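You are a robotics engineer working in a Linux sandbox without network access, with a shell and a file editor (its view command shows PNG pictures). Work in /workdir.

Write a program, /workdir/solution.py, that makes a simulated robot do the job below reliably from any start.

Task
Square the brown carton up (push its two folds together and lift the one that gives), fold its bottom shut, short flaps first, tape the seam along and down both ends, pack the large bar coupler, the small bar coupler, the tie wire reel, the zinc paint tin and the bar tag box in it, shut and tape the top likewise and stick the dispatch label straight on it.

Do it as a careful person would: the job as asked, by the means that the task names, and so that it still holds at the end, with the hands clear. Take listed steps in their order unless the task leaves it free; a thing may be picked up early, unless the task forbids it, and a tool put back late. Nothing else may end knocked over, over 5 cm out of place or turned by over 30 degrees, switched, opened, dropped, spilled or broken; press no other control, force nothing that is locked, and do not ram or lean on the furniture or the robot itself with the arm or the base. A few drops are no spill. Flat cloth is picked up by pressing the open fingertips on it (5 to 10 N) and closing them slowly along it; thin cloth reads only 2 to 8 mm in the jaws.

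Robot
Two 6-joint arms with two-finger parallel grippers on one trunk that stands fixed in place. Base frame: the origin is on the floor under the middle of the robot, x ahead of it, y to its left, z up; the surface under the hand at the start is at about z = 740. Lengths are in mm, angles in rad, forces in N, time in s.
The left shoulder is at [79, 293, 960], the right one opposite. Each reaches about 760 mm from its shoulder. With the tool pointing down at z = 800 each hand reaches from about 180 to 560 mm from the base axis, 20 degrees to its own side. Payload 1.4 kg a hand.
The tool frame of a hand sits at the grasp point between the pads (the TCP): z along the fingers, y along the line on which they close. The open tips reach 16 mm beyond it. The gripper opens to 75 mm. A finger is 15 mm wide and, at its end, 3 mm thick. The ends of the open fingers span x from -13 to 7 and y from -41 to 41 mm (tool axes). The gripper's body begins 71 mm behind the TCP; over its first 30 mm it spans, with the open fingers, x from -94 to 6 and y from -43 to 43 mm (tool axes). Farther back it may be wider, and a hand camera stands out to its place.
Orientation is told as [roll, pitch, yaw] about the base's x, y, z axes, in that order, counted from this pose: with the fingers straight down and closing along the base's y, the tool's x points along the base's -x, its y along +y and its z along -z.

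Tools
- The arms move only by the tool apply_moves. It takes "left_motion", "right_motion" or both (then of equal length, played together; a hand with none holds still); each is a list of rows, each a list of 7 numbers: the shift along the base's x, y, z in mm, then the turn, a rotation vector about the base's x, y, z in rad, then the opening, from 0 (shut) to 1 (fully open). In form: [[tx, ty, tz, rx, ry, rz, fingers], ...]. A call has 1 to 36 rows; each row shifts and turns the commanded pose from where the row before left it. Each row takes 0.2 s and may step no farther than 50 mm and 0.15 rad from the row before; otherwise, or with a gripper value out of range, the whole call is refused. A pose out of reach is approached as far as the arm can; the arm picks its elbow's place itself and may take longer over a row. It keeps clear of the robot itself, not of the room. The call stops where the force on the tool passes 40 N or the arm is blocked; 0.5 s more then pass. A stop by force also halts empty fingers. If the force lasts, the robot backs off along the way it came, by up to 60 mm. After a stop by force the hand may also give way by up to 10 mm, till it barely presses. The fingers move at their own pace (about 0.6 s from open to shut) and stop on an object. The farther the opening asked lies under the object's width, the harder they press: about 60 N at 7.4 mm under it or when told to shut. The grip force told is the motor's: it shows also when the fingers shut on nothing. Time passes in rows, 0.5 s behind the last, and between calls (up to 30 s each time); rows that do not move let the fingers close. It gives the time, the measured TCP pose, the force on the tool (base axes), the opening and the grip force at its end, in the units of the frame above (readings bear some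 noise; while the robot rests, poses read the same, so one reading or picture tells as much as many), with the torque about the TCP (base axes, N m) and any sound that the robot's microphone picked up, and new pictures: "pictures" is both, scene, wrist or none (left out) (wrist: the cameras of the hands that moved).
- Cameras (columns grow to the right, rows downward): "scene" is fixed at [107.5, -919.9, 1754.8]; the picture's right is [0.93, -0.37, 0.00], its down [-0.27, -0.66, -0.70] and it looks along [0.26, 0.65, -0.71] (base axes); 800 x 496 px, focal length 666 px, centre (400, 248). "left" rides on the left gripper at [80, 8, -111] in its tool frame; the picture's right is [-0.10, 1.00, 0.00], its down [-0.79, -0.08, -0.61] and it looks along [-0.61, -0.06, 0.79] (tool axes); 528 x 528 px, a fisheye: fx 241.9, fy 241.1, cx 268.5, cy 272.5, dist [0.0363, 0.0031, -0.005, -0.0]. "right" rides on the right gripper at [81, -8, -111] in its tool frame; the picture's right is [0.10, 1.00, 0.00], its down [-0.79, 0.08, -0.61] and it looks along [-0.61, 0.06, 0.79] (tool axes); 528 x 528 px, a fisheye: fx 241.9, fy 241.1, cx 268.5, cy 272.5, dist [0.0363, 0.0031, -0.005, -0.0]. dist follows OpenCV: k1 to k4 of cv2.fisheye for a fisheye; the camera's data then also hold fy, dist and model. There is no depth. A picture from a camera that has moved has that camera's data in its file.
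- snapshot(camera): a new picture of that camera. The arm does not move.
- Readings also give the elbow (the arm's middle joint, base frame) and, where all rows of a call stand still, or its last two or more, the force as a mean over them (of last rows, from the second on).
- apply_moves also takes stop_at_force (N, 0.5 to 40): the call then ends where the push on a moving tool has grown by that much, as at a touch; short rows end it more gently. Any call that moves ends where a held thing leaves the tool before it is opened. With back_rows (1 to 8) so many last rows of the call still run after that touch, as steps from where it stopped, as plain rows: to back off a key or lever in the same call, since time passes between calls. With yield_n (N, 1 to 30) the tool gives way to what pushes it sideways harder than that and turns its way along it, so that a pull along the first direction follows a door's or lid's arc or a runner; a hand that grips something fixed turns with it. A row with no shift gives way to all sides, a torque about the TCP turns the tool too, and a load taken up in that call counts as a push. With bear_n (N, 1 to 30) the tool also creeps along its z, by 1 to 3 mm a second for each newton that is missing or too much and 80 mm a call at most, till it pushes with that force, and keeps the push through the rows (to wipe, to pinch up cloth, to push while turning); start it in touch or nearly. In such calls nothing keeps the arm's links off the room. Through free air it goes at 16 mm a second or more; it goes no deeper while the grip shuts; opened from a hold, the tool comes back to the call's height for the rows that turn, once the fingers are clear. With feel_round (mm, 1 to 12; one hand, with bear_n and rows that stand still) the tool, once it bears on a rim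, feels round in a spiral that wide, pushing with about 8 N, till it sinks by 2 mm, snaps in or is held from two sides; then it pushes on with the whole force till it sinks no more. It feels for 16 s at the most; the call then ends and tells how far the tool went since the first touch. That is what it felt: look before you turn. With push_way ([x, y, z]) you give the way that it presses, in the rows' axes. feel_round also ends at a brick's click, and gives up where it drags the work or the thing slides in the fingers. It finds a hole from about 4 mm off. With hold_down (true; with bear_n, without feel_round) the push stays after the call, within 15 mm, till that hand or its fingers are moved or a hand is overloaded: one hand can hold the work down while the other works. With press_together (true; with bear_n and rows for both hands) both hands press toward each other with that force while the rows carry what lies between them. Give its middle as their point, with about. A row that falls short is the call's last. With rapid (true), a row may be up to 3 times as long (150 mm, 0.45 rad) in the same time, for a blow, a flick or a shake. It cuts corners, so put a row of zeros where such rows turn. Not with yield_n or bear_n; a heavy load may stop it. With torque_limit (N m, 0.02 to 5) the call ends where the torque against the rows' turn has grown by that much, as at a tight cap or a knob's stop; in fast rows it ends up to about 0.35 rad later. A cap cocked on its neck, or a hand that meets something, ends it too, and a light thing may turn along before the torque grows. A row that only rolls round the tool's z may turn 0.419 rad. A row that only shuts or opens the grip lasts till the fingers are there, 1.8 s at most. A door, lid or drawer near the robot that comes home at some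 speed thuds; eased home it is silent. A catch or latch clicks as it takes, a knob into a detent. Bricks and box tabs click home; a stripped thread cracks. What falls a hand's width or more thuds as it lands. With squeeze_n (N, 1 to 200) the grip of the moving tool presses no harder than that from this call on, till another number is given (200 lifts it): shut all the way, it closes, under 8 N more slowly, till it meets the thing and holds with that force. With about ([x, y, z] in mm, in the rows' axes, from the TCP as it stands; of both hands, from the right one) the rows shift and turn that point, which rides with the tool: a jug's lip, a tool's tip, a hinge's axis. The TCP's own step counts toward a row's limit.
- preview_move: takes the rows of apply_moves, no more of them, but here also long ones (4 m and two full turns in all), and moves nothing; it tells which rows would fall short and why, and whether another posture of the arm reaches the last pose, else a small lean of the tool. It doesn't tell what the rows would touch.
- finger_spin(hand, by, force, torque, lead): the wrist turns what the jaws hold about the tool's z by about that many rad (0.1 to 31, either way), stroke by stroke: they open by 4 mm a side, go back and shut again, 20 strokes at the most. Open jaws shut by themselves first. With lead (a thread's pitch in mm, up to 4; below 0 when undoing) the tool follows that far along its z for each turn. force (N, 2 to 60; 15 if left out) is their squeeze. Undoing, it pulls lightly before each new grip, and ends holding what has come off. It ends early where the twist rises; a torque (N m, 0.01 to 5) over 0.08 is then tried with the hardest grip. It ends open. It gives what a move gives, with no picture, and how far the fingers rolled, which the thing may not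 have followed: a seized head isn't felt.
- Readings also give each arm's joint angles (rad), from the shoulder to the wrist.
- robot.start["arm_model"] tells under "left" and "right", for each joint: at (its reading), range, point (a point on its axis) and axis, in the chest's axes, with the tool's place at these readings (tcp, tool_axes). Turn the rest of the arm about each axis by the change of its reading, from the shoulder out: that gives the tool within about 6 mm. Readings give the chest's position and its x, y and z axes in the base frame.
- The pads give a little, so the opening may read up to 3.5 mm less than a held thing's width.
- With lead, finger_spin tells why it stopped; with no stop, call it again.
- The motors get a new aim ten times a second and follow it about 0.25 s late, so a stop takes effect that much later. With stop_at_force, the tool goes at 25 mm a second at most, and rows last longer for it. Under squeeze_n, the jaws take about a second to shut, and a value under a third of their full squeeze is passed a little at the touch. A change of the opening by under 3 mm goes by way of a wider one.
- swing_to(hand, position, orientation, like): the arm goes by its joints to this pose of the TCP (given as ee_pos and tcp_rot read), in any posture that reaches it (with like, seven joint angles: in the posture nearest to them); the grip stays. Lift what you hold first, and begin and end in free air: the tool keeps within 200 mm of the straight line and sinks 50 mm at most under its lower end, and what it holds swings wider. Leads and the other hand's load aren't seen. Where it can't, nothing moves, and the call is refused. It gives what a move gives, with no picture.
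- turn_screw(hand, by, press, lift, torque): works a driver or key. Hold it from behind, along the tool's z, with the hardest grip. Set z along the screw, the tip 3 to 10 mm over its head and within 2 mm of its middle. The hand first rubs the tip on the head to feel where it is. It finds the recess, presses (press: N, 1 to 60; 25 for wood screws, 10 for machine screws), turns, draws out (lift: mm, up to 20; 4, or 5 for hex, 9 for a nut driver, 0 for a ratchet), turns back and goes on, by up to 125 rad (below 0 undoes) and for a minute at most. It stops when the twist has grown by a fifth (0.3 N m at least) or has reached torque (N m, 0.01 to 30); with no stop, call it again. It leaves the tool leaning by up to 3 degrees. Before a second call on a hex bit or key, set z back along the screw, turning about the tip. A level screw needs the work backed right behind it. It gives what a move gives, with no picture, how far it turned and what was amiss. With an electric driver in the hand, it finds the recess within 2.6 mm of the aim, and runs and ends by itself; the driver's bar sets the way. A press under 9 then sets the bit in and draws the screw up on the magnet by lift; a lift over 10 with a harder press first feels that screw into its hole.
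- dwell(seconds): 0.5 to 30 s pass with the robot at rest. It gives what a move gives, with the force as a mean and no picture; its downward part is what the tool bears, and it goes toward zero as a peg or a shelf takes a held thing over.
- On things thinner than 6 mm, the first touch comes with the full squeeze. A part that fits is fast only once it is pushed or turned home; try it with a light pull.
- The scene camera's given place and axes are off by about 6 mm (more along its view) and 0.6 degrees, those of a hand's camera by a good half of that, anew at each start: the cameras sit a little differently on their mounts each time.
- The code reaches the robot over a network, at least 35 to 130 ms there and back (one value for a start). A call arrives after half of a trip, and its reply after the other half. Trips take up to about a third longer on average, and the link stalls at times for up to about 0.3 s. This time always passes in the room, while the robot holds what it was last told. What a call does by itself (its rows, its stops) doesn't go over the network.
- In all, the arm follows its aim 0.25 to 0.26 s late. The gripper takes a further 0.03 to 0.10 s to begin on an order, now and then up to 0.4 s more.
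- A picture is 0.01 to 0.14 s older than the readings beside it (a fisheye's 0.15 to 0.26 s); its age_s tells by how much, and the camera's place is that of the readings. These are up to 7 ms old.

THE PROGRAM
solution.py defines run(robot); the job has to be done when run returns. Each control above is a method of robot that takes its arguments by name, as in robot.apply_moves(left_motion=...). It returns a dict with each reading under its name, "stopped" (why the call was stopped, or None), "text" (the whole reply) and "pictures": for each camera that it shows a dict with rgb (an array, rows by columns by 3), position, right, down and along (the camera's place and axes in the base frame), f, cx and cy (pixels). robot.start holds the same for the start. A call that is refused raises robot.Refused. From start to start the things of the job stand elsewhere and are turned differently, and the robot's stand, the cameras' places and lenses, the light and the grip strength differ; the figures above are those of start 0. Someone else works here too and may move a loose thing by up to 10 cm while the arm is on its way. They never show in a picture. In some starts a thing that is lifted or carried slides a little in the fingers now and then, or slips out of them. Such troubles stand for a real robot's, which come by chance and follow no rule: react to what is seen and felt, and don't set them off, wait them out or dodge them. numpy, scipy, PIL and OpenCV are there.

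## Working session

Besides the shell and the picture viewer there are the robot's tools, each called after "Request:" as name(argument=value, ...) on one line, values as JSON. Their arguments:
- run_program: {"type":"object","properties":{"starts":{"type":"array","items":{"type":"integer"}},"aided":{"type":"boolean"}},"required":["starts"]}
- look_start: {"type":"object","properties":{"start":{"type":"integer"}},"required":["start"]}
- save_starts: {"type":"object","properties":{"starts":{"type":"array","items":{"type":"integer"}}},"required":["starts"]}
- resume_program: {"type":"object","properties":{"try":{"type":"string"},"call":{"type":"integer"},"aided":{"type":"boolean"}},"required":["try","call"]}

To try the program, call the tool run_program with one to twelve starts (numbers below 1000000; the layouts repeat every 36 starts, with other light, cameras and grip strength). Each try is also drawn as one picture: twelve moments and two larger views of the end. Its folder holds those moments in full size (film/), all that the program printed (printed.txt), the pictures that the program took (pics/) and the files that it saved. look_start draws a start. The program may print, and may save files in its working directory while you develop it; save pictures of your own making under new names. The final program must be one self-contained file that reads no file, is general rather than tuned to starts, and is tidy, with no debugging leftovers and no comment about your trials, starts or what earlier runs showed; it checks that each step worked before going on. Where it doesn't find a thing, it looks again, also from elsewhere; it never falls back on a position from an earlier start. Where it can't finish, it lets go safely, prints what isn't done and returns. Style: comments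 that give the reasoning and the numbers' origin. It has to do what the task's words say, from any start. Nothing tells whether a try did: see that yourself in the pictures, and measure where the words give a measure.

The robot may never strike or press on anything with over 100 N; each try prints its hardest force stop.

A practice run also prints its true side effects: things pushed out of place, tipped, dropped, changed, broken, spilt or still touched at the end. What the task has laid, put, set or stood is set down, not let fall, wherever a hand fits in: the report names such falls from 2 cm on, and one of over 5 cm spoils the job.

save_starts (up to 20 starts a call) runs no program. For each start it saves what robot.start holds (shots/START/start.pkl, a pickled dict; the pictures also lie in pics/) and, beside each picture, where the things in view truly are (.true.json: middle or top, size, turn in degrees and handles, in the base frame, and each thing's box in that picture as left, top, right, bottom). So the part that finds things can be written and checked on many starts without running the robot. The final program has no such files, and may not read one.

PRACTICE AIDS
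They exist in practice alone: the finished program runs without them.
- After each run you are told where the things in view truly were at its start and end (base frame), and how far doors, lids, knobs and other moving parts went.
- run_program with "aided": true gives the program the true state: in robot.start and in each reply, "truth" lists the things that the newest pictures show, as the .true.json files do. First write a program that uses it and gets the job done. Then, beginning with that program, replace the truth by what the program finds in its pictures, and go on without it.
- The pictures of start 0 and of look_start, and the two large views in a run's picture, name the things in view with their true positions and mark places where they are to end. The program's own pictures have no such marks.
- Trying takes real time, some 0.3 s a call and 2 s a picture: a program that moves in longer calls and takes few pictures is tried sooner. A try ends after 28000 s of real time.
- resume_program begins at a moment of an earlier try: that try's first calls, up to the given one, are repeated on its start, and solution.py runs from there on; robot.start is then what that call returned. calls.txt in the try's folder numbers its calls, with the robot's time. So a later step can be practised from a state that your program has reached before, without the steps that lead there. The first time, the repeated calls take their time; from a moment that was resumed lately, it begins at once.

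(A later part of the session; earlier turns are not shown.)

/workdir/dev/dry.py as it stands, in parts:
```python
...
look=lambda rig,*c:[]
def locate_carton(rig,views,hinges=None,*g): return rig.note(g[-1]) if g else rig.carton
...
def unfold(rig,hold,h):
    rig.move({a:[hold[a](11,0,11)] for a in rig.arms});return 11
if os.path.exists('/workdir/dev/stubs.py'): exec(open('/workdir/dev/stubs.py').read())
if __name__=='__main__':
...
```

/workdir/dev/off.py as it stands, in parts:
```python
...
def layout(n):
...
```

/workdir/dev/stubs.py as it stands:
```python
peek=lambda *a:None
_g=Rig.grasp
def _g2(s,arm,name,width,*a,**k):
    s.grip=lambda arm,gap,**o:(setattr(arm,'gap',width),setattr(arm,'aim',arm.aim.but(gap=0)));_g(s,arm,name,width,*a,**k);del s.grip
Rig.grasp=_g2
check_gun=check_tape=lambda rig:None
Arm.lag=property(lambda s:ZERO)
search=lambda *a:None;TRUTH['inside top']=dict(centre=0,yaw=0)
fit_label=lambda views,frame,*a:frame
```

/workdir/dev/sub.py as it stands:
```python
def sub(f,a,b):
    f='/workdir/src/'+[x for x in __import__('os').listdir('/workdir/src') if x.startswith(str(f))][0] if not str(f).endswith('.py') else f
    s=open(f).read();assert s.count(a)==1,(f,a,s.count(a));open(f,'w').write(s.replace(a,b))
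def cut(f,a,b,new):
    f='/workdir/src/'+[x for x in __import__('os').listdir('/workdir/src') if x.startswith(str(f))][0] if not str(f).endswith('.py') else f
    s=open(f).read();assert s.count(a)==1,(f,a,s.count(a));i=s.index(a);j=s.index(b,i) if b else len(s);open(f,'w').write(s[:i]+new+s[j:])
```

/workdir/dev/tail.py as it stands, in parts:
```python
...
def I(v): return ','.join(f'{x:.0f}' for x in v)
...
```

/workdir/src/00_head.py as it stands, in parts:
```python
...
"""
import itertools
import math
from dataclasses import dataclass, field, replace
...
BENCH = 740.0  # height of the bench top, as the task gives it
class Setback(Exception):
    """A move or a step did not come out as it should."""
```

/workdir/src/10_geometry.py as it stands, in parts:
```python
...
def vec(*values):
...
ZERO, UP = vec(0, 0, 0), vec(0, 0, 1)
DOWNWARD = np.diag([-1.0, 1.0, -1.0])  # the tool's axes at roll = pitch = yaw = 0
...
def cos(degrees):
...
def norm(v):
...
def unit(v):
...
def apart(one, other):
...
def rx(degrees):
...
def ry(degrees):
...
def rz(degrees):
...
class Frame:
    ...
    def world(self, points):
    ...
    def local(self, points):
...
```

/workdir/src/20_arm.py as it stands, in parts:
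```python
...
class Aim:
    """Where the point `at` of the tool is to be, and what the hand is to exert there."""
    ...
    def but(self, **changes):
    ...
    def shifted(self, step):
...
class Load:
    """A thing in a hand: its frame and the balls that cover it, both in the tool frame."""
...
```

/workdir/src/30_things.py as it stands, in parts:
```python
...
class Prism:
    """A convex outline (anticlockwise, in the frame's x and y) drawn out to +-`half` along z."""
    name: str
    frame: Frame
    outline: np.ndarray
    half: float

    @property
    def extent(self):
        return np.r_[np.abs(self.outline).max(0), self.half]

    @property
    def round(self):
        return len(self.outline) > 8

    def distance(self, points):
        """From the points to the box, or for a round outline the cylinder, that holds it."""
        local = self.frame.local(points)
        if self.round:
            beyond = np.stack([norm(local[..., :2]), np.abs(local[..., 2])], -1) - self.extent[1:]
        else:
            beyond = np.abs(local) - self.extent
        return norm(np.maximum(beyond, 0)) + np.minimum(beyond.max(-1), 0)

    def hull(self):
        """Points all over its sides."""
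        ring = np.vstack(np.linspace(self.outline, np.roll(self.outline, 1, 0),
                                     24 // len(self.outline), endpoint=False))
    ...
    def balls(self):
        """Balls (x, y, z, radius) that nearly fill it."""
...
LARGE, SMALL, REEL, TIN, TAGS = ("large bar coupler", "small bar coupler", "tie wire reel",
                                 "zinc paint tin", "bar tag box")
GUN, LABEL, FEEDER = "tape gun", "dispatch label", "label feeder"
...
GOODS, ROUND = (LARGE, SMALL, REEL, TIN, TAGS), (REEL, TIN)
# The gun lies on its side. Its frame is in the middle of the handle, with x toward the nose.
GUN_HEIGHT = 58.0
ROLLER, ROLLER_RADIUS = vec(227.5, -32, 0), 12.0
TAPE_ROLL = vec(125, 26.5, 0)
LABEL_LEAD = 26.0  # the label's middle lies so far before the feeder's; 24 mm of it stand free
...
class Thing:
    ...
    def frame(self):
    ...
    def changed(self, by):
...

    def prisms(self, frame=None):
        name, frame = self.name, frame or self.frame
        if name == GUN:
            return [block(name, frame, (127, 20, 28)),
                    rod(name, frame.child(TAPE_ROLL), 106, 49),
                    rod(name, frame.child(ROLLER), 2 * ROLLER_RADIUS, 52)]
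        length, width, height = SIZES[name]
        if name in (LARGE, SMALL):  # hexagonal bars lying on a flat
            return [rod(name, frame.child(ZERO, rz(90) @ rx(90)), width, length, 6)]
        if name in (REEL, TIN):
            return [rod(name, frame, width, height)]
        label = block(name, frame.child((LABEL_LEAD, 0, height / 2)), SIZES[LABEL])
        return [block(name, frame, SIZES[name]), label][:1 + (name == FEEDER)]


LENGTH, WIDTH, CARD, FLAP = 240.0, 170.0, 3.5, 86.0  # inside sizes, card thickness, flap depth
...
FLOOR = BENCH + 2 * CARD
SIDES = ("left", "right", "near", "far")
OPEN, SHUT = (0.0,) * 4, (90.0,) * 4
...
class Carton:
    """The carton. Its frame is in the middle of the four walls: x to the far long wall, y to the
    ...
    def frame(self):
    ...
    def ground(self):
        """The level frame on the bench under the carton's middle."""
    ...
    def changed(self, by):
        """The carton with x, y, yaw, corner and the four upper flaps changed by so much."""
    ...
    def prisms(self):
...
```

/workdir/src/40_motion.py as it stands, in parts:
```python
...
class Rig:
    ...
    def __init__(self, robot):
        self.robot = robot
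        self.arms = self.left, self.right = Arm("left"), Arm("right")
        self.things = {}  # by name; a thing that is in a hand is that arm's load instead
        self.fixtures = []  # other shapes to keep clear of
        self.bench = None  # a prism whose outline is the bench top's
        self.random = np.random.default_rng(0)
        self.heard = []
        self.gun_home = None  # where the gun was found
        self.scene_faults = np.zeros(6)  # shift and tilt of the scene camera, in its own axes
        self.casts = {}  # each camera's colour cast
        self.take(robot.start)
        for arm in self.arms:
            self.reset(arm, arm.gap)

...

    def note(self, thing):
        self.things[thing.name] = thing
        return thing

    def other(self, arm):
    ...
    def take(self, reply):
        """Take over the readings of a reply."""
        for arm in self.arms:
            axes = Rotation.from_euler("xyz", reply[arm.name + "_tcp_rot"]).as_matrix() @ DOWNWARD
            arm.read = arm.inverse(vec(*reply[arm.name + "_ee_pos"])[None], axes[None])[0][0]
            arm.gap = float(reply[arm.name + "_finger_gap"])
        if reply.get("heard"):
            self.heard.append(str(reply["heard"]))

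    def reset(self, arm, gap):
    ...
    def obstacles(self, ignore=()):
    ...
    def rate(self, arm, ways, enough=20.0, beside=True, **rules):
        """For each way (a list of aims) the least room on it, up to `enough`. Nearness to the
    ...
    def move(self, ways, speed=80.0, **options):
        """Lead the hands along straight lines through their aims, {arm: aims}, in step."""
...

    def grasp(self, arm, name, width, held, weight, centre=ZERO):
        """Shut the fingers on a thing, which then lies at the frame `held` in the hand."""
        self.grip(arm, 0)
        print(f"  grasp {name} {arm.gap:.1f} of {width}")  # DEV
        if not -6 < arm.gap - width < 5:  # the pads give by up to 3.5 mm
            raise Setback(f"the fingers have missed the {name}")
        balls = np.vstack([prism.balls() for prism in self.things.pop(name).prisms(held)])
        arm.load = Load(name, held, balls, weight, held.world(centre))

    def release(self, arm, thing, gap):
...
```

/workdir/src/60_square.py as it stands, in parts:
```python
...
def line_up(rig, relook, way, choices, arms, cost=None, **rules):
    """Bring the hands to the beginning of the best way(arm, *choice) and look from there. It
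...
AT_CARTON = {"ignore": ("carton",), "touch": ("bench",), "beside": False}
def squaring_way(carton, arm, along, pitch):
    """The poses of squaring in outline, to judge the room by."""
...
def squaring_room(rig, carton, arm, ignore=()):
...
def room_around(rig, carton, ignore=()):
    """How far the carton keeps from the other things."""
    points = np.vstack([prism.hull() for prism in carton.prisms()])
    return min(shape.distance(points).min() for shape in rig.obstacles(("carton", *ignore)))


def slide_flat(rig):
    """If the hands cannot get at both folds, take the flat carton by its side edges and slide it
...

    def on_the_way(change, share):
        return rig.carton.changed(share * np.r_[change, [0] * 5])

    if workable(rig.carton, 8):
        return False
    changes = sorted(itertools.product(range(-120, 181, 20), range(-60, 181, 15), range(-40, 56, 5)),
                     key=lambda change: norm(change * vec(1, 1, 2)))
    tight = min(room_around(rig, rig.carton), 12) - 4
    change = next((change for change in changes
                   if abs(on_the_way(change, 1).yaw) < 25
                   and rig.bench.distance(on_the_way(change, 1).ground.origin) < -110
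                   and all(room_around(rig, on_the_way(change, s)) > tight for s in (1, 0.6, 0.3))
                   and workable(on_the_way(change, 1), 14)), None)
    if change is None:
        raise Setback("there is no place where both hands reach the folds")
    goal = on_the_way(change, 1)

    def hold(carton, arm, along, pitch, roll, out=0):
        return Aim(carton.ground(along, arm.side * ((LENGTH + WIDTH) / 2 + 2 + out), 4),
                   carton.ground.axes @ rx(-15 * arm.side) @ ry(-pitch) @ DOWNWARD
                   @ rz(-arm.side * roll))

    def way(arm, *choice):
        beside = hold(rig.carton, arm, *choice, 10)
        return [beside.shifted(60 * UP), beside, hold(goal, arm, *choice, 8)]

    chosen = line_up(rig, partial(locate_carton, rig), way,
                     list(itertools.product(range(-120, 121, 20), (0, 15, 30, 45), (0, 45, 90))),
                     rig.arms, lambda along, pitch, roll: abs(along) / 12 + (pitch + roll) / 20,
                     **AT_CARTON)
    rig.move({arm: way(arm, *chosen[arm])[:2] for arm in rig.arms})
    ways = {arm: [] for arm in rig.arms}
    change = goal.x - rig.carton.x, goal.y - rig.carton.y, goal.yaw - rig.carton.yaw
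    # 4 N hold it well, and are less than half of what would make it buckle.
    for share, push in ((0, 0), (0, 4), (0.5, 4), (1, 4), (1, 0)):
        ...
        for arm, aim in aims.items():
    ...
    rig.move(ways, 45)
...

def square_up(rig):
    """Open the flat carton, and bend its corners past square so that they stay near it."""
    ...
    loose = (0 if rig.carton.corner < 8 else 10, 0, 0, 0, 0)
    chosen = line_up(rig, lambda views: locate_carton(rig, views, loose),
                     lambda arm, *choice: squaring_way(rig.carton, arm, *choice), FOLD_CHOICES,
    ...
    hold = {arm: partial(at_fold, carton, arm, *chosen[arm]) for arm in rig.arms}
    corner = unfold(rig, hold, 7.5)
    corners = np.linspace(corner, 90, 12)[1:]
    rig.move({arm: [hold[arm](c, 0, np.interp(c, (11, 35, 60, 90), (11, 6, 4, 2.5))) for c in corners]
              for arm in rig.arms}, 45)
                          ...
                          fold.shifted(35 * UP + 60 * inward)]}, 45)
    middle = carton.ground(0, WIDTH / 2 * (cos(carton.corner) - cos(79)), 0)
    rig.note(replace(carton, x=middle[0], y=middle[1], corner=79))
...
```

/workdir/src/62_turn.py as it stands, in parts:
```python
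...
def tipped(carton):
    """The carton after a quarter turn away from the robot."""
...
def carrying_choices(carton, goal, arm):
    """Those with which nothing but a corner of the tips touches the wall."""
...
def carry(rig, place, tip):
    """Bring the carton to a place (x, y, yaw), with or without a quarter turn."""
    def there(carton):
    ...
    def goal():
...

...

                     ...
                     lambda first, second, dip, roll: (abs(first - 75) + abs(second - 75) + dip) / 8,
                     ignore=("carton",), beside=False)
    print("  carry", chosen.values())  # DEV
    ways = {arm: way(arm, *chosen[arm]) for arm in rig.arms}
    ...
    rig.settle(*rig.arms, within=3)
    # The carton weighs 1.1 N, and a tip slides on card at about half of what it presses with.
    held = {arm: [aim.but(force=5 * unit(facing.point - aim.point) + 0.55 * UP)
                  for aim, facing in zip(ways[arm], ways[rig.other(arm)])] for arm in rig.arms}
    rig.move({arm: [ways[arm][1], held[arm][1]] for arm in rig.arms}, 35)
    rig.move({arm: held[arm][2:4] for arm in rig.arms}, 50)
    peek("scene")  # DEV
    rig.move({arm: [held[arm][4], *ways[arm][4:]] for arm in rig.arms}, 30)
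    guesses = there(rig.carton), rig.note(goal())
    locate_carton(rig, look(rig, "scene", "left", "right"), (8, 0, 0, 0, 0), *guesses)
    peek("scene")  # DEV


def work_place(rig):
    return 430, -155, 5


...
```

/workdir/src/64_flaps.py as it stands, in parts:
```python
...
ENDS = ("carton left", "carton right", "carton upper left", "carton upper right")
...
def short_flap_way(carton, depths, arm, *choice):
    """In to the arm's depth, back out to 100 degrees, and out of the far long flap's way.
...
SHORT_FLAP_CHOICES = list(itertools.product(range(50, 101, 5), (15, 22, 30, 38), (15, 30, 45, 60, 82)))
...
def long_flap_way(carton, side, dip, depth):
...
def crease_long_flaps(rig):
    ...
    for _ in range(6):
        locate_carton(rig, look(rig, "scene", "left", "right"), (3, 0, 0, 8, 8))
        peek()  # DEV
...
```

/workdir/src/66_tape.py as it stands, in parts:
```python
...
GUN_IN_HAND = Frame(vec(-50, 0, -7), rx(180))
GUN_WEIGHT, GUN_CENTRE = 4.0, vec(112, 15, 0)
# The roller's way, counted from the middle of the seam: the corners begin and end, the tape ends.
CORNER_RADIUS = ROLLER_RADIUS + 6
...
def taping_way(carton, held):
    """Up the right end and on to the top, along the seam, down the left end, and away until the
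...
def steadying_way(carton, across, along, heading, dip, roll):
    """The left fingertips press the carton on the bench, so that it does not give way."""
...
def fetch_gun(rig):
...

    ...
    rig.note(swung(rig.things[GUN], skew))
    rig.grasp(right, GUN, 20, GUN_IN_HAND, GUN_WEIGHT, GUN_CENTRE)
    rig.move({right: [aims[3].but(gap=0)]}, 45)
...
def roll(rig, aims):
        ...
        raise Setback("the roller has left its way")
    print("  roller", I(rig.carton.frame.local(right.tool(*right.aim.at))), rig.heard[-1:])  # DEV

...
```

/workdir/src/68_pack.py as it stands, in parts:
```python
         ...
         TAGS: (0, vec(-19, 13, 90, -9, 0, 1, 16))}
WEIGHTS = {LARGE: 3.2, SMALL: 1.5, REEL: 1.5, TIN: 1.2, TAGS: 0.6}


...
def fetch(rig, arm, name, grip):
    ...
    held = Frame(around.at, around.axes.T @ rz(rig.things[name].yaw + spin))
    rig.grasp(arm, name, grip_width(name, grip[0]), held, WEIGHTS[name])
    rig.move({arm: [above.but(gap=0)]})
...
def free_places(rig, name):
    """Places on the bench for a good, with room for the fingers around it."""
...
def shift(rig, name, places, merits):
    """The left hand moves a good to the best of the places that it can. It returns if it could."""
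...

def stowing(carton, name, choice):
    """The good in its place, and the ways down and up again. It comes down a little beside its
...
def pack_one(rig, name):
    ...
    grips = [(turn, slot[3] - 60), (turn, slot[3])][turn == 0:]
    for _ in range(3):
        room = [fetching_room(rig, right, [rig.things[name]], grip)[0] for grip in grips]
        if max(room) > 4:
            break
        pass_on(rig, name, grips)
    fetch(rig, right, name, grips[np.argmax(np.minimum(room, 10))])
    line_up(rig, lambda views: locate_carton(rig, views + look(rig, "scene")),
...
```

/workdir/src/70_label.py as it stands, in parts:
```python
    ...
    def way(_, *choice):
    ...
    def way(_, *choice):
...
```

```bash
cd /workdir; cat > tmp/t.py <<'E'
exec(open('/workdir/dev/off.py').read())
rig=layout(2);gun=rig.things[GUN];rig.things={};rig.fixtures=[]
L,R=rig.arms;R.gap=22
R.load=Load(GUN,GUN_IN_HAND,np.vstack([p.balls() for p in gun.prisms(GUN_IN_HAND)]),4,GUN_IN_HAND.world(GUN_CENTRE))
ph=sys.argv[1];rng=np.random.default_rng(0)
C=np.round(rng.uniform((-60,-40,-110,30,-150),(60,80,30,85,150),(3000,5)))
S=[]
for x,y,yaw in ((430,-120,5),(430,-160,5),(465,-150,5),(465,-130,10),(450,-140,0)):
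    c=rig.note(Carton(x,y,yaw,False,90,SHUT,OPEN if ph=='A' else SHUT))
    w=taping_way(c,GUN_IN_HAND);*_,mid,cor,end,_=w
    s=rig.rate(L,[steadying_way(c,*ch)[::2] for ch in C],enough=40,touch=('carton',),beside=[mid[-1],cor[4],end[2],end[-1]]);S.append(s)
    print(x,y,yaw,[(I(C[i]),round(s[i])) for i in np.argsort(-s)[:4]])
S=np.array(S)
for i in np.argsort(-S.min(0))[:10]: print(I(C[i]),I(S[:,i]))
E
python3 tmp/t.py A > tmp/A.txt & python3 tmp/t.py C > tmp/C.txt; wait; cat tmp/A.txt tmp/C.txt
```

```text
430 -120 5 [('-39,-4,-60,51,-61', 14), ('-32,-22,-61,50,-73', 13), ('-31,19,-46,56,-42', 13), ('-33,-9,-98,51,63', 13)]
430 -160 5 [('-60,36,-68,65,-75', 4), ('13,-27,-54,42,-73', 4), ('-26,38,-41,62,-54', 4), ('7,-37,-61,30,-57', 2)]
465 -150 5 [('-45,31,-95,52,57', 7), ('-18,34,-46,49,-45', 6), ('7,-37,-61,30,-57', 5), ('-26,38,-41,62,-54', 4)]
465 -130 10 [('-31,19,-46,56,-42', 9), ('-21,-7,-42,52,-71', 9), ('-39,-4,-60,51,-61', 7), ('-45,31,-95,52,57', 7)]
450 -140 0 [('-57,47,-77,66,-63', 12), ('20,-15,-54,48,-76', 12), ('-60,36,-68,65,-75', 9), ('-26,38,-41,62,-54', 8)]
-26,38,-41,62,-54 10,4,4,5,8
-45,31,-95,52,57 9,1,7,7,5
-18,34,-46,49,-45 6,1,6,3,4
16,24,-43,52,-76 1,1,1,2,-0
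7,-37,-61,30,-57 5,2,5,-0,-1
-60,36,-68,65,-75 10,4,2,-1,9
4,38,-75,57,65 -1,-1,-1,-1,0
29,26,-33,45,-63 -0,-0,-0,-2,1
23,23,-70,47,63 -1,-1,-1,-2,1
-59,-4,-74,45,-86 -2,-2,-2,-2,-3
430 -120 5 [('-60,36,-68,65,-75', 4), ('-32,-2,-61,56,-75', 3), ('-26,38,-41,62,-54', 2), ('-57,47,-77,66,-63', 1)]
430 -160 5 [('-60,36,-68,65,-75', -4), ('-4,30,-59,52,-43', -4), ('-59,-4,-74,45,-86', -5), ('23,23,-70,47,63', -6)]
465 -150 5 [('-4,30,-59,52,-43', 1), ('-60,36,-68,65,-75', 0), ('31,-18,-76,41,85', -3), ('9,43,-79,62,58', -3)]
465 -130 10 [('-31,19,-46,56,-42', 1), ('-21,-7,-42,52,-71', -1), ('-18,34,-46,49,-45', -1), ('22,39,-53,59,105', -1)]
450 -140 0 [('-7,-9,-101,41,40', 5), ('-4,30,-59,52,-43', 3), ('-57,47,-77,66,-63', 3), ('35,20,-87,52,55', 2)]
-60,36,-68,65,-75 4,-4,-0,-7,-4
9,43,-79,62,58 0,-7,-3,-11,-5
-26,38,-41,62,-54 2,-9,-3,-2,-11
-18,34,-46,49,-45 -2,-12,-6,-1,-11
48,41,-42,48,-45 -8,-8,-8,-12,-7
23,23,-70,47,63 -6,-6,-6,-2,-12
-59,-4,-74,45,-86 -5,-5,-5,-10,-12
16,24,-43,52,-76 -10,-10,-10,-12,-12
-4,30,-59,52,-43 -3,-4,1,-12,3
23,44,-44,41,-18 -12,-12,-12,-13,-11
```

```bash
cd /workdir; python3 - <<'E'
exec(open('/workdir/dev/sub.py').read())
# ---- rig
sub(40,'''    def note(self, thing):
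        self.things[thing.name] = thing
        return thing
''','''    @property
    def packed(self):
        return [self.things[name] for name in GOODS
                if name in self.things and self.things[name].foot == FLOOR]

    def note(self, thing):
        if thing.name == Carton.name:  # what is packed goes along
            for good in self.packed:
                x, y, _ = thing.ground.world(self.carton.ground.local(good.frame.origin))
                self.note(replace(good, x=x, y=y, yaw=good.yaw + thing.yaw - self.carton.yaw))
        self.things[thing.name] = thing
        return thing
''')
sub(40,"        self.heard = []\n","        self.attempt = 0  # how often the present step has failed\n        self.maybe = ()  # how else the carton may lie, should the present move go wrong\n")
sub(40,'''        if reply.get("heard"):
            self.heard.append(str(reply["heard"]))
''','')
sub(66,", rig.heard[-1:])",")")
sub(40,'''        balls = np.vstack([prism.balls() for prism in self.things.pop(name).prisms(held)])
        arm.load = Load(name, held, balls, weight, held.world(centre))
''','''        arm.load = self.things.pop(name).taken(held)
''')
sub(40,"def grasp(self, arm, name, width, held, weight, centre=ZERO):","def grasp(self, arm, name, width, held):")
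sub(30,'''    def prisms(self, frame=None):''','''    def taken(self, held):
        """The thing as a hand's load, lying at the frame `held` in it."""
        return Load(self.name, held, np.vstack([prism.balls() for prism in self.prisms(held)]),
                    WEIGHTS[self.name], held.world(GUN_CENTRE * (self.name == GUN)))

    def prisms(self, frame=None):''')
sub(30,"# The gun lies on its side.","WEIGHTS = {LARGE: 3.2, SMALL: 1.5, REEL: 1.5, TIN: 1.2, TAGS: 0.6, GUN: 4.0}  # as the wrist tells\n# The gun lies on its side.")
sub(30,"TAPE_ROLL = vec(125, 26.5, 0)","TAPE_ROLL, GUN_CENTRE = vec(125, 26.5, 0), vec(112, 15, 0)")
sub(66,"GUN_WEIGHT, GUN_CENTRE = 4.0, vec(112, 15, 0)\n","")
sub(66,"GUN_IN_HAND, GUN_WEIGHT, GUN_CENTRE)","GUN_IN_HAND)")
sub(68,"WEIGHTS = {LARGE: 3.2, SMALL: 1.5, REEL: 1.5, TIN: 1.2, TAGS: 0.6}\n","")
sub(68,"held, WEIGHTS[name])","held)")
# ---- squaring
sub(60,'''    return min(shape.distance(points).min() for shape in rig.obstacles(("carton", *ignore)))''',
'''    return min(min(shape.distance(points).min(),
                   min(prism.distance(shape.frame.origin) for prism in carton.prisms()))
               for shape in rig.obstacles(("carton", *ignore, *[good.name for good in rig.packed])))''')
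cut(60,'''    for _ in range(3):
        if rig.carton.corner > 8''','''    chosen = line_up(rig, lambda views: locate_carton(rig, views, loose)''','''    for _ in range(3):
        if rig.carton.corner > 8 or not slide_flat(rig):
            break
    make_room(rig, lambda gone: squaring_room(rig, rig.carton, rig.left, gone) - 5)
    loose = (0 if rig.carton.corner < 8 else 10, 0, 0, 0, 0)
''')
sub(60,'''    corner = unfold(rig, hold, 7.5)
    corners = np.linspace(corner, 90, 12)[1:]
''','''    if carton.corner < 8:
        unfold(rig, hold, (7.5, 6.0, 9.0)[rig.attempt % 3])
    else:
        rig.move({arm: [*squaring_way(carton, arm, *chosen[arm])[:2], hold[arm]()] for arm in rig.arms})
    corners = np.linspace(max(carton.corner, 11), 90, 12)[1:]
    rig.maybe = [opened(carton, corner) for corner in (27, 55, 79)]
''')
sub(60,"            return 11\n","            return\n")
cut(60,"    middle = carton.ground(0, WIDTH / 2 * (cos(carton.corner) - cos(79)), 0)","    locate_carton(rig, look(rig, \"scene\"","    rig.note(opened(carton, 79))\n")
sub(60,'def square_up(rig):','''def opened(carton, corner):
    """The lying carton at another corner angle, with its lower wall where it was."""
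    x, y, _ = carton.ground(0, WIDTH / 2 * (cos(carton.corner) - cos(corner)), 0)
    return replace(carton, x=x, y=y, corner=corner)


def square_up(rig):''')
sub(60,"and all(room_around(rig, on_the_way(change, s)) > tight for s in (1, 0.6, 0.3))","and all(room_around(rig, on_the_way(change, s), GOODS) > tight for s in (1, 0.6, 0.3))")
sub(60,"tight = min(room_around(rig, rig.carton), 12) - 4","tight = min(room_around(rig, rig.carton, GOODS), 12) - 4")
sub(60,'''    goal = on_the_way(change, 1)

''','''    goal = on_the_way(change, 1)
    print("  slide", change)  # DEV

''')
cut(60,'''    chosen = line_up(rig, partial(locate_carton, rig), way,
                     list(''','''    rig.move({arm: way(arm, *chosen[arm])[:2]''','''    choices = list(itertools.product(range(-120, 121, 20), (0, 15, 30, 45), (0, 45, 90)))
    make_room(rig, lambda gone: min(
        room_around(rig, goal, gone) - 5,
        rig.rate(rig.left, [way(rig.left, *choice) for choice in choices],
                 **{**AT_CARTON, "ignore": ("carton", *gone)}).max() - 3), goal)
    chosen = line_up(rig, partial(locate_carton, rig), way, choices, rig.arms,
                     lambda along, pitch, roll: abs(along) / 12 + (pitch + roll) / 20, **AT_CARTON)
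''')
# ---- carrying
cut(62,'''    # The carton weighs 1.1 N''','''    rig.move({arm: [ways[arm][1]''','''    # The carton weighs 1.1 N, and a tip slides on card at about half of what it presses with.
    weight = 1.1 + sum(WEIGHTS[good.name] for good in rig.packed)
    held = {arm: [aim.but(force=(3.5 + 1.35 * weight) * unit(facing.point - aim.point) + weight / 2 * UP)
                  for aim, facing in zip(ways[arm], ways[rig.other(arm)])] for arm in rig.arms}
    rig.maybe = there(rig.carton), goal()
''')
sub(62,'''    guesses = there(rig.carton), rig.note(goal())
    locate_carton(rig, look(rig, "scene", "left", "right"), (8, 0, 0, 0, 0), *guesses)''','''    rig.note(goal())
    locate_carton(rig, look(rig, "scene", "left", "right"), (8, 0, 0, 0, 0), *rig.maybe)''')
sub(62,'''    chosen = line_up(rig, partial(locate_carton, rig), way,''','''    def room(gone):
        ways = [way(rig.left, *choice) for choice in carrying_choices(rig.carton, goal(), rig.left)[::5]]
        return min(room_around(rig, goal(), gone) - berth_for_goods(goal()),
                   rig.rate(rig.left, ways, ignore=("carton", *gone), beside=False).max() - 4)

    make_room(rig, room, goal())
    chosen = line_up(rig, partial(locate_carton, rig), way,''')
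sub(62,'''                     ignore=("carton",), beside=False)
    print''','''                     ignore=("carton", *[good.name for good in rig.packed]), beside=False)
    print''')
cut(62,'def work_place(rig):',None,'''def berth_for_goods(carton):
    """Where the carton stays for packing, a hand must still fit in beside it."""
    return 30 if not carton.lying and min(carton.lower) > 45 else 10


def workable(rig, carton, room):
    """Whether the hands have so much room to fold and tape the carton where it stands."""
    carton, taper = replace(carton, corner=90, upper=OPEN), copy.copy(rig.right)
    taper.load, depths = Thing(GUN, 0, 0, 0).taken(GUN_IN_HAND), {"left": 155, "right": 135}
    tasks = [(taper, [sum(taping_way(carton, GUN_IN_HAND), [])])]
    tasks += [(rig.left, [long_flap_way(carton, side, dip, 79)[::2] for dip in (-6, 6, 18)])
              for side in SIDES[2:]]
    tasks += [(arm, [short_flap_way(carton, depths, arm, heading, 30, 30)[::3] for heading in (70, 85)])
              for arm in rig.arms]
    return all(rig.rate(arm, ways, ignore=("carton", GUN, *GOODS), beside=False).max() > room
               for arm, ways in tasks)


def work_place(rig, carton):
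    """Where the carton, lying or standing as given, is best worked on. By the arms' ranges that is
    a little to the right of the middle, and further out for the lower work on its top."""
    wish = replace(carton, x=440 + 20 * (berth_for_goods(carton) > 10), y=-125, yaw=5, corner=90)
    changes = sorted(itertools.product(range(-60, 61, 10), range(-48, 41, 8), range(-9, 10, 3)),
                     key=lambda change: norm(change * vec(0.5, 1, 4)))
    for room in (12, 5, 0):
        found = []
        for change in changes:
            place, cost = wish.changed(np.r_[change, [0] * 5]), norm(change * vec(0.5, 1, 4))
            if found and cost > min(found)[0]:
                break
            if (room_around(rig, place, GOODS) > room + 3
                    and rig.bench.distance(place.ground.origin) < -WIDTH / 2 - 25):
                cost += 22 * (room_around(rig, place, (FEEDER,)) < berth_for_goods(place))
                if (not found or cost < min(found)[0]) and (place.lying or workable(rig, place, room)):
                    found.append((cost, place.x, place.y, place.yaw))
        if found:
            print("  place", room, I(min(found)))  # DEV
            return min(found)[1:]
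    raise Setback("there is no place where both hands can work on the carton")


def tip_over(rig):
    carry(rig, work_place(rig, tipped(rig.carton)), True)


def put_right(rig):
    """Bring the carton back if it has been pushed out of the hands' range."""
    if not workable(rig, rig.carton, 0):
        carry(rig, work_place(rig, rig.carton), False)


def stand_up(rig):
    if rig.carton.lying and rig.carton.corner < 60:
        square_up(rig)
    if rig.carton.lying:
        tip_over(rig)
    if rig.carton.lying:
        raise Setback("the carton fell back")


def turn_over(rig):
    """Two quarter turns bring the taped bottom down."""
    for _ in range(2):
        if rig.carton.lying or min(rig.carton.upper) > 45:
            tip_over(rig)
    if rig.carton.lying or min(rig.carton.lower) < 45:
        raise Setback("the carton fell back")
''')
sub('00',"import itertools\n","import copy\nimport itertools\n")
# ---- packing
sub(68,'def stowing(','''def make_room(rig, room, *cartons):
    """Put goods aside, away from the carton and where it is to go, for as long as they keep
    room(goods taken as gone) below zero."""
    for _ in GOODS:
        if room(()) >= 0 or room(GOODS) < room(()) + 1:
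            return
        zone = [prism for carton in (rig.carton, *cartons) for prism in carton.prisms()]

        def distance(good):
            return min(prism.distance(good.frame.origin) for prism in zone)

        loose = [rig.things[name] for name in GOODS if rig.things[name].foot == BENCH]
        good = max(loose, key=lambda good: room((good.name,)) - distance(good) / 100)
        places = sorted((place for place in free_places(rig, good.name)
                         if place.y > 110 and distance(place) > 100), key=partial(apart, good))
        places = [replace(place, yaw=good.yaw + turn) for place in places[:60:2]
                  for turn in (0, -45, 45, 90)[:1 if good.name in ROUND else 4]]
        if not shift(rig, good.name, places, vec(*[-apart(good, place) / 20 for place in places])):
            raise Setback(f"the {good.name} is in the way")


def stowing(''')
E
cat > dev/dryall.sh <<'E'
#!/bin/bash
# dryall.sh first last
cd /workdir; python3 dev/dry.py $1 $2 $(seq 0 2 35) > tmp/d0.txt 2>&1 & python3 dev/dry.py $1 $2 $(seq 1 2 35) > tmp/d1.txt 2>&1; wait
cat tmp/d0.txt tmp/d1.txt | grep -E "${3:-^[0-9]|shift|slide|place}|Error" | awk '{printf "%s", $0; if ($0 ~ /^[0-9]/) print ""}' | sed -E 's/(large|small|tie|zinc|bar) [a-z]+ [a-z]+/\1/g' | cut -c1-${4:-330}
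E
chmod +x dev/dryall.sh; time dev/dryall.sh 1 2
```

```text
  place 12 25,400,-117,20 24s 37s 400,-117,2 cpu 10
  place 12 25,400,-117,22 24s 38s 400,-117,2 cpu 8
  shift tie (0, 0) 540,180,95,6  place 12 25,400,-117,24 51s 65s 400,-117,2 cpu 12
  slide (-20, 30, -10)  place 5 34,440,-93,86 34s 48s 440,-93,8 cpu 50
8 square FAILS there is no place where both hands reach the folds square_up:161 slide_flat:87 184,-435,-53 cpu 19
  shift small (90, 0) 320,140,165,11  place 12 25,400,-117,210 44s 57s 400,-117,2 cpu 9
  slide (-40, 0, -30)12 square FAILS the right hand has no room (-10 mm at best) square_up:161 slide_flat:105 line_up:9 461,-284,31 cpu 3
  place 12 25,400,-117,214 24s 38s 400,-117,2 cpu 8
  place 5 47,450,-85,1116 25s 40s 450,-85,11 cpu 59
18 square FAILS there is no place where both hands reach the folds square_up:161 slide_flat:87 199,-382,-45 cpu 30
  slide (-20, 45, -15)  place 12 25,400,-117,220 33s 48s 400,-117,2 cpu 13
  place 12 25,400,-117,222 24s 38s 400,-117,2 cpu 10
  slide (-20, 0, -15)  place 5 49,430,-101,8  shift large (0, 12) 380,260,291,824 34s 70s 430,-101,8 cpu 69
  slide (-20, 30, -25)  place 12 47,400,-117,2  shift tie (0, -36) 340,180,-6,926 35s 69s 400,-117,2 cpu 35
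  place 5 40,440,-93,1128 25s 40s 440,-93,11 cpu 53
  place 12 25,400,-117,230 25s 39s 400,-117,2 cpu 9
  slide (0, 30, -10)  shift small (90, 0) 360,220,97,14  place 12 25,400,-117,232 55s 69s 400,-117,2 cpu 9
  shift tie (0, 0) 340,260,-90,13  place 12 25,400,-117,234 42s 56s 400,-117,2 cpu 10
  shift zinc (0, 0) 360,120,-11,17  place 12 61,380,-133,-11 45s stand FAILS the small is in the way stand_up:144 tip_over:131 carry:66 360,-161,0 cpu 35
  slide (0, 15, 25)  place 12 25,400,-117,23 33s 48s 400,-117,2 cpu 11
  shift tie (0, -12) 400,120,-95,15  place 12 25,400,-117,25 45s 59s 400,-117,2 cpu 7
  place 12 47,400,-117,2  shift tie (0, -36) 520,120,-84,127 25s 57s 400,-117,2 cpu 26
  slide (0, 0, -15)  place 5 56,440,-93,8  shift tie (0, -24) 480,300,92,09 33s 66s 440,-93,8 cpu 71
  place 12 25,400,-117,211 24s 38s 400,-117,2 cpu 8
  slide (0, 0, 5)  place 5 27,430,-101,813 31s 45s 430,-101,8 cpu 57
  place 5 34,440,-93,815 25s 39s 440,-93,8 cpu 49
  shift large (0, 0) 340,180,134,18  place 12 25,400,-117,217 40s 55s 400,-117,2 cpu 8
  slide (-20, 0, -15)  shift large (90, 0) 380,180,156,12  place 12 25,400,-117,219 54s 68s 400,-117,2 cpu 9
  place 12 25,400,-117,221 23s 37s 400,-117,2 cpu 7
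  slide (-20, 0, 10)  place 12 25,400,-117,223 32s 47s 400,-117,2 cpu 11
  shift tie (0, 24) 520,120,3,11  place 12 25,400,-117,225 44s 59s 400,-117,2 cpu 8
  shift tie (0, 0) 440,240,-90,16  place 5 34,440,-93,827 43s 58s 440,-93,8 cpu 43
  slide (-80, 15, -20)  shift tie (0, 0) 500,300,-8,129 square FAILS the right hand has no room (-3 mm at best) square_up:161 slide_flat:105 line_up:9 561,-289,22 cpu 8
  slide (-20, 45, -5)  shift bar (0, 0) 360,240,-104,14  place 12 25,400,-117,231 52s 67s 400,-117,2 cpu 15
  place 12 25,400,-117,233 24s 38s 400,-117,2 cpu 11
  shift tie (0, 0) 440,220,132,19  place 12 25,400,-117,235 43s 57s 400,-117,2 cpu 10
real	6m56.043s
user	13m20.848s
sys	0m1.355s
```

```bash
cd /workdir; cat > tmp/t.py <<'E'
exec(open('/workdir/dev/off.py').read())
rig=layout(2);rig.things={};rig.fixtures=[]
for a in rig.arms:
  S=[]
  for x,y,yaw,low in ((440,-125,5,OPEN),(430,-150,5,OPEN),(410,-130,2,OPEN),(460,-125,5,SHUT),(465,-145,5,SHUT),(430,-140,2,SHUT)):
    c=rig.note(Carton(x,y,yaw,False,90,OPEN,low))
    S.append(rig.rate(a,[short_flap_way(c,dict(left=155,right=155 if low==OPEN else 120),a,*ch)[::3] for ch in SHORT_FLAP_CHOICES],ignore=ENDS,beside=False))
    i=S[-1].argmax();print(a.name,x,y,SHORT_FLAP_CHOICES[i],round(S[-1][i]),(S[-1]>10).sum())
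  S=np.array(S)
  for i in np.argsort(-S.clip(0).mean(0))[:5]: print(SHORT_FLAP_CHOICES[i],I(S[:,i]))
E
python3 tmp/t.py; grep -h "short\|carry\|long" runs/0{58,67,72,73}_start2/out.txt | cut -c1-150
```

```text
left 440 -125 (80, 15, 82) 20 56
left 430 -150 (80, 15, 82) 20 56
left 410 -130 (75, 15, 60) 20 87
left 460 -125 (75, 15, 60) 20 87
left 465 -145 (80, 15, 82) 20 56
left 430 -140 (75, 15, 60) 20 87
(80, 15, 82) 20,20,20,20,20,20
(95, 38, 82) 20,20,20,20,20,20
(100, 15, 82) 20,20,20,20,20,20
(90, 22, 82) 20,20,20,20,20,20
(95, 15, 82) 20,20,20,20,20,20
right 440 -125 (50, 15, 15) 16 36
right 430 -150 (50, 15, 15) 15 23
right 410 -130 (55, 15, 15) 17 41
right 460 -125 (55, 15, 15) 20 66
right 465 -145 (55, 15, 15) 20 51
right 430 -140 (55, 15, 15) 20 56
(55, 15, 15) 16,15,17,20,20,20
(60, 22, 15) 16,15,17,20,20,20
(60, 15, 15) 16,15,17,20,20,20
(65, 22, 15) 16,15,17,20,20,20
(65, 30, 15) 16,15,17,19,19,19
  short dict_values([(90, 30, 82), (70, 30, 15)])
  long far (0,)
 82 fold_long_flap l at 499,-57,991 lag -1,-1,2 0,0,-0 F -0,0,1 gap 44.5
 84 fold_long_flap l at 436,-60,935 lag -3,-1,-1 0,-1,-1 F 0,-1,6 gap 2.8
 86 fold_long_flap l at 456,-58,973 lag -0,0,2 -0,-0,-0 F -0,-1,-1 gap 2.8
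 88 fold_long_flap l at 454,-2,970 lag -0,2,-1 0,0,0 F 2,-1,-2 gap 25.7
  long near (0,)
 93 fold_long_flap l at 328,-59,989 lag -1,-0,0 0,0,-0 F 0,0,1 gap 44.7
 95 fold_long_flap l at 390,-57,932 lag 0,2,-4 1,3,0 F -2,0,7 gap 2.8
 97 fold_long_flap l at 373,-58,970 lag 1,1,-1 -0,0,0 F 0,0,2 gap 2.6
 99 fold_long_flap l at 373,-3,970 lag 1,1,-1 0,-0,0 F 1,0,-0 gap 25.6
  carry dict_values([(80, 80, 15, -120), (70, 60, 15, -180)])
 149 carry l at 350,4,861 lag -2,1,-1 0,0,-0 F 0,-1,-1 gap 0.0
 149 carry r at 358,-307,864 lag -1,1,1 -0,-0,0 F -0,2,1 gap 0.0
 150 carry l at 351,-28,865 lag -2,-1,3 -0,-0,-0 F 1,4,0 gap 0.0
 150 carry r at 358,-277,864 lag 0,2,2 0,0,0 F 0,-4,-1 gap 0.0
 151 carry l at 413,-27,948 lag -2,-0,1 -0,0,-1 F 0,3,-1 gap 0.0
 151 carry r at 437,-274,949 lag 0,2,1 0,-0,0 F 1,-3,-1 gap 0.0
 153 carry l at 412,5,887 lag -0,2,-2 0,0,-0 F 0,-1,0 gap 0.0
 153 carry r at 439,-307,890 lag -0,-1,1 -0,-0,-0 F -1,1,0 gap 0.0
  carry dict_values([(80, 70, 15, -60), (70, 70, 25, -180)])
 161 carry l at 336,-5,827 lag -1,1,-2 0,0,-0 F 1,-0,0 gap 0.0
 161 carry r at 374,-316,828 lag 1,-1,1 -0,-1,0 F 0,0,0 gap 0.0
 162 carry l at 339,-38,833 lag -1,-3,3 -1,-0,-0 F 0,3,0 gap 0.0
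 162 carry r at 368,-281,829 lag -2,4,2 0,1,0 F 1,-5,-1 gap 0.0
 163 carry l at 450,-19,913 lag -4,-4,3 -1,-1,-2 F -2,1,-2 gap 0.0
 163 carry r at 474,-260,910 lag -2,5,1 0,0,1 F -2,-1,-0 gap 0.0
 165 carry l at 451,17,864 lag -0,2,-2 -0,1,0 F 0,-1,-1 gap 0.0
 165 carry r at 479,-296,870 lag -0,-1,3 0,-0,-0 F -0,0,-1 gap 0.0
  short dict_values([(100, 30, 82), (75, 30, 15)])
  long far (12, 79)
 321 fold_long_flap l at 539,-33,907 lag -0,1,2 -0,0,-0 F -1,1,1 gap 44.5
 323 fold_long_flap l at 474,-41,854 lag -4,-0,-0 0,-1,-1 F -1,2,4 gap 2.6
 325 fold_long_flap l at 494,-37,889 lag -1,2,3 -0,-1,-1 F -1,0,0 gap 2.6
 327 fold_long_flap l at 490,19,886 lag 2,3,-0 -0,0,0 F 1,-0,-1 gap 25.6
  long near (6, 82)
 332 fold_long_flap l at 370,-57,904 lag 1,-0,-0 -0,0,-0 F -0,0,1 gap 44.5
 334 fold_long_flap l at 429,-48,847 lag -1,3,-4 1,3,0 F -1,3,6 gap 2.8
 336 fold_long_flap l at 414,-50,885 lag 1,3,-2 -0,1,0 F 1,0,-0 gap 2.8
 338 fold_long_flap l at 408,3,886 lag -0,1,-1 -0,1,0 F 1,0,-1 gap 25.7
SETBACK a long flap has sprung back ['fold_in:1878']
  short dict_values([(100, 30, 82), (75, 30, 15)])
  long far (12, 79)
 321 fold_long_flap l at 539,-34,905 lag -0,0,1 -0,0,-0 F -2,1,1 gap 44.5
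 323 fold_long_flap l at 475,-42,854 lag -4,-0,-1 1,-1,-1 F -2,2,4 gap 2.6
 325 fold_long_flap l at 495,-37,888 lag 0,2,2 -0,-0,-1 F 0,-0,0 gap 2.6
 327 fold_long_flap l at 491,19,885 lag 1,3,-2 -0,1,0 F 0,0,-0 gap 25.6
  long near (6, 82)
 336 fold_long_flap l at 369,-58,905 lag 1,-1,0 0,0,-0 F 0,1,0 gap 44.5
 338 fold_long_flap l at 431,-48,848 lag 1,3,-4 1,3,0 F -1,1,5 gap 2.8
 340 fold_long_flap l at 414,-51,886 lag 2,2,-1 -0,0,0 F -1,0,0 gap 2.8
 342 fold_long_flap l at 406,3,886 lag -0,1,-1 0,1,0 F 1,-1,0 gap 25.7
  long far (6, 82)
 350 fold_long_flap l at 507,-42,897 lag -2,-1,1 0,0,-0 F -2,0,0 gap 44.7
 352 fold_long_flap l at 478,-45,850 lag -2,-1,-1 1,-1,-0 F 1,-2,3 gap 2.8
 354 fold_long_flap l at 499,-41,889 lag 2,0,2 -0,-0,-0 F 2,-1,0 gap 2.6
 356 fold_long_flap l at 494,15,887 lag 2,1,1 0,0,-0 F 0,-1,-1 gap 25.6
```

```bash
cd /workdir; python3 - <<'E'
exec(open('/workdir/dev/sub.py').read())
sub(62,'''    tasks += [(arm, [short_flap_way(carton, depths, arm, heading, 30, 30)[::3] for heading in (70, 85)])
              for arm in rig.arms]''','''    tasks += [(arm, [short_flap_way(carton, depths, arm, *choice)[::3]])
              for arm, choice in zip(rig.arms, ((85, 30, 82), (60, 22, 15)))]''')
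sub(62,'range(-60, 61, 10), range(-48, 41, 8), range(-9, 10, 3)','range(-45, 46, 15), range(-48, 33, 8), (-5, 0, 5)')
sub(62,'for room in (12, 5, 0):','for room in (10, 2):')
E
cat > tmp/t.py <<'E'
exec(open('/workdir/dev/off.py').read())
rng=np.random.default_rng(0)
for n,ch in((12,(-40,0,-30)),(29,(-80,15,-20)),(26,(-20,30,-25))):
    rig=layout(n);arm=rig.right;goal=rig.carton.changed(np.r_[ch,[0]*5])
    def hold(carton, along, pitch, roll,lean, out=0):
        return Aim(carton.ground(along, arm.side * ((LENGTH + WIDTH) / 2 + 2 + out), 4),carton.ground.axes @ rx(-lean * arm.side) @ ry(-pitch) @ DOWNWARD @ rz(-arm.side * roll))
    C=np.round(rng.uniform((-125,-10,-180,0),(125,55,180,30),(4000,4)))
    s=rig.rate(arm,[[hold(rig.carton,*c,10).shifted(60*UP),hold(rig.carton,*c,10),hold(goal,*c,8)] for c in C],**AT_CARTON)
    print(n,[(I(C[i]),round(s[i])) for i in np.argsort(-s)[:12]],room_around(rig,rig.carton))
E
python3 tmp/t.py; python3 dev/mont.py tmp/a.png 2 660 shots/{12,29,8,18}/pics/000_scene.png
```

```text
12 [('31,28,-57,9', 17), ('5,13,-61,0', 17), ('18,12,-62,2', 17), ('35,20,-49,5', 13), ('15,25,-50,6', 12), ('53,20,-61,1', 12), ('54,39,-67,5', 12), ('-124,38,-47,8', 9), ('-123,41,-42,3', 8), ('14,17,-66,2', 8), ('37,29,3,3', 7), ('33,38,20,0', 7)] 8.877559319328974
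29 [('81,44,-76,1', 15), ('-121,32,-49,6', 14), ('-125,21,-62,3', 13), ('68,40,-68,1', 13), ('-117,35,-44,1', 11), ('93,52,-84,8', 10), ('100,44,-80,1', 9), ('-124,33,-55,20', 8), ('-124,45,-51,18', 6), ('-110,29,-51,5', 5), ('-119,41,3,2', 5), ('-115,24,-59,12', 4)] 2.4606399600078177
26 [('12,29,-60,3', 20), ('18,30,-61,6', 20), ('53,31,-65,4', 20), ('27,15,-61,1', 20), ('-9,9,-57,2', 20), ('48,25,-52,5', 20), ('8,17,-42,2', 20), ('118,38,-62,0', 19), ('58,39,18,1', 19), ('56,31,-64,8', 19), ('111,31,-72,5', 18), ('46,27,-26,0', 18)] 34.28039630157812
```

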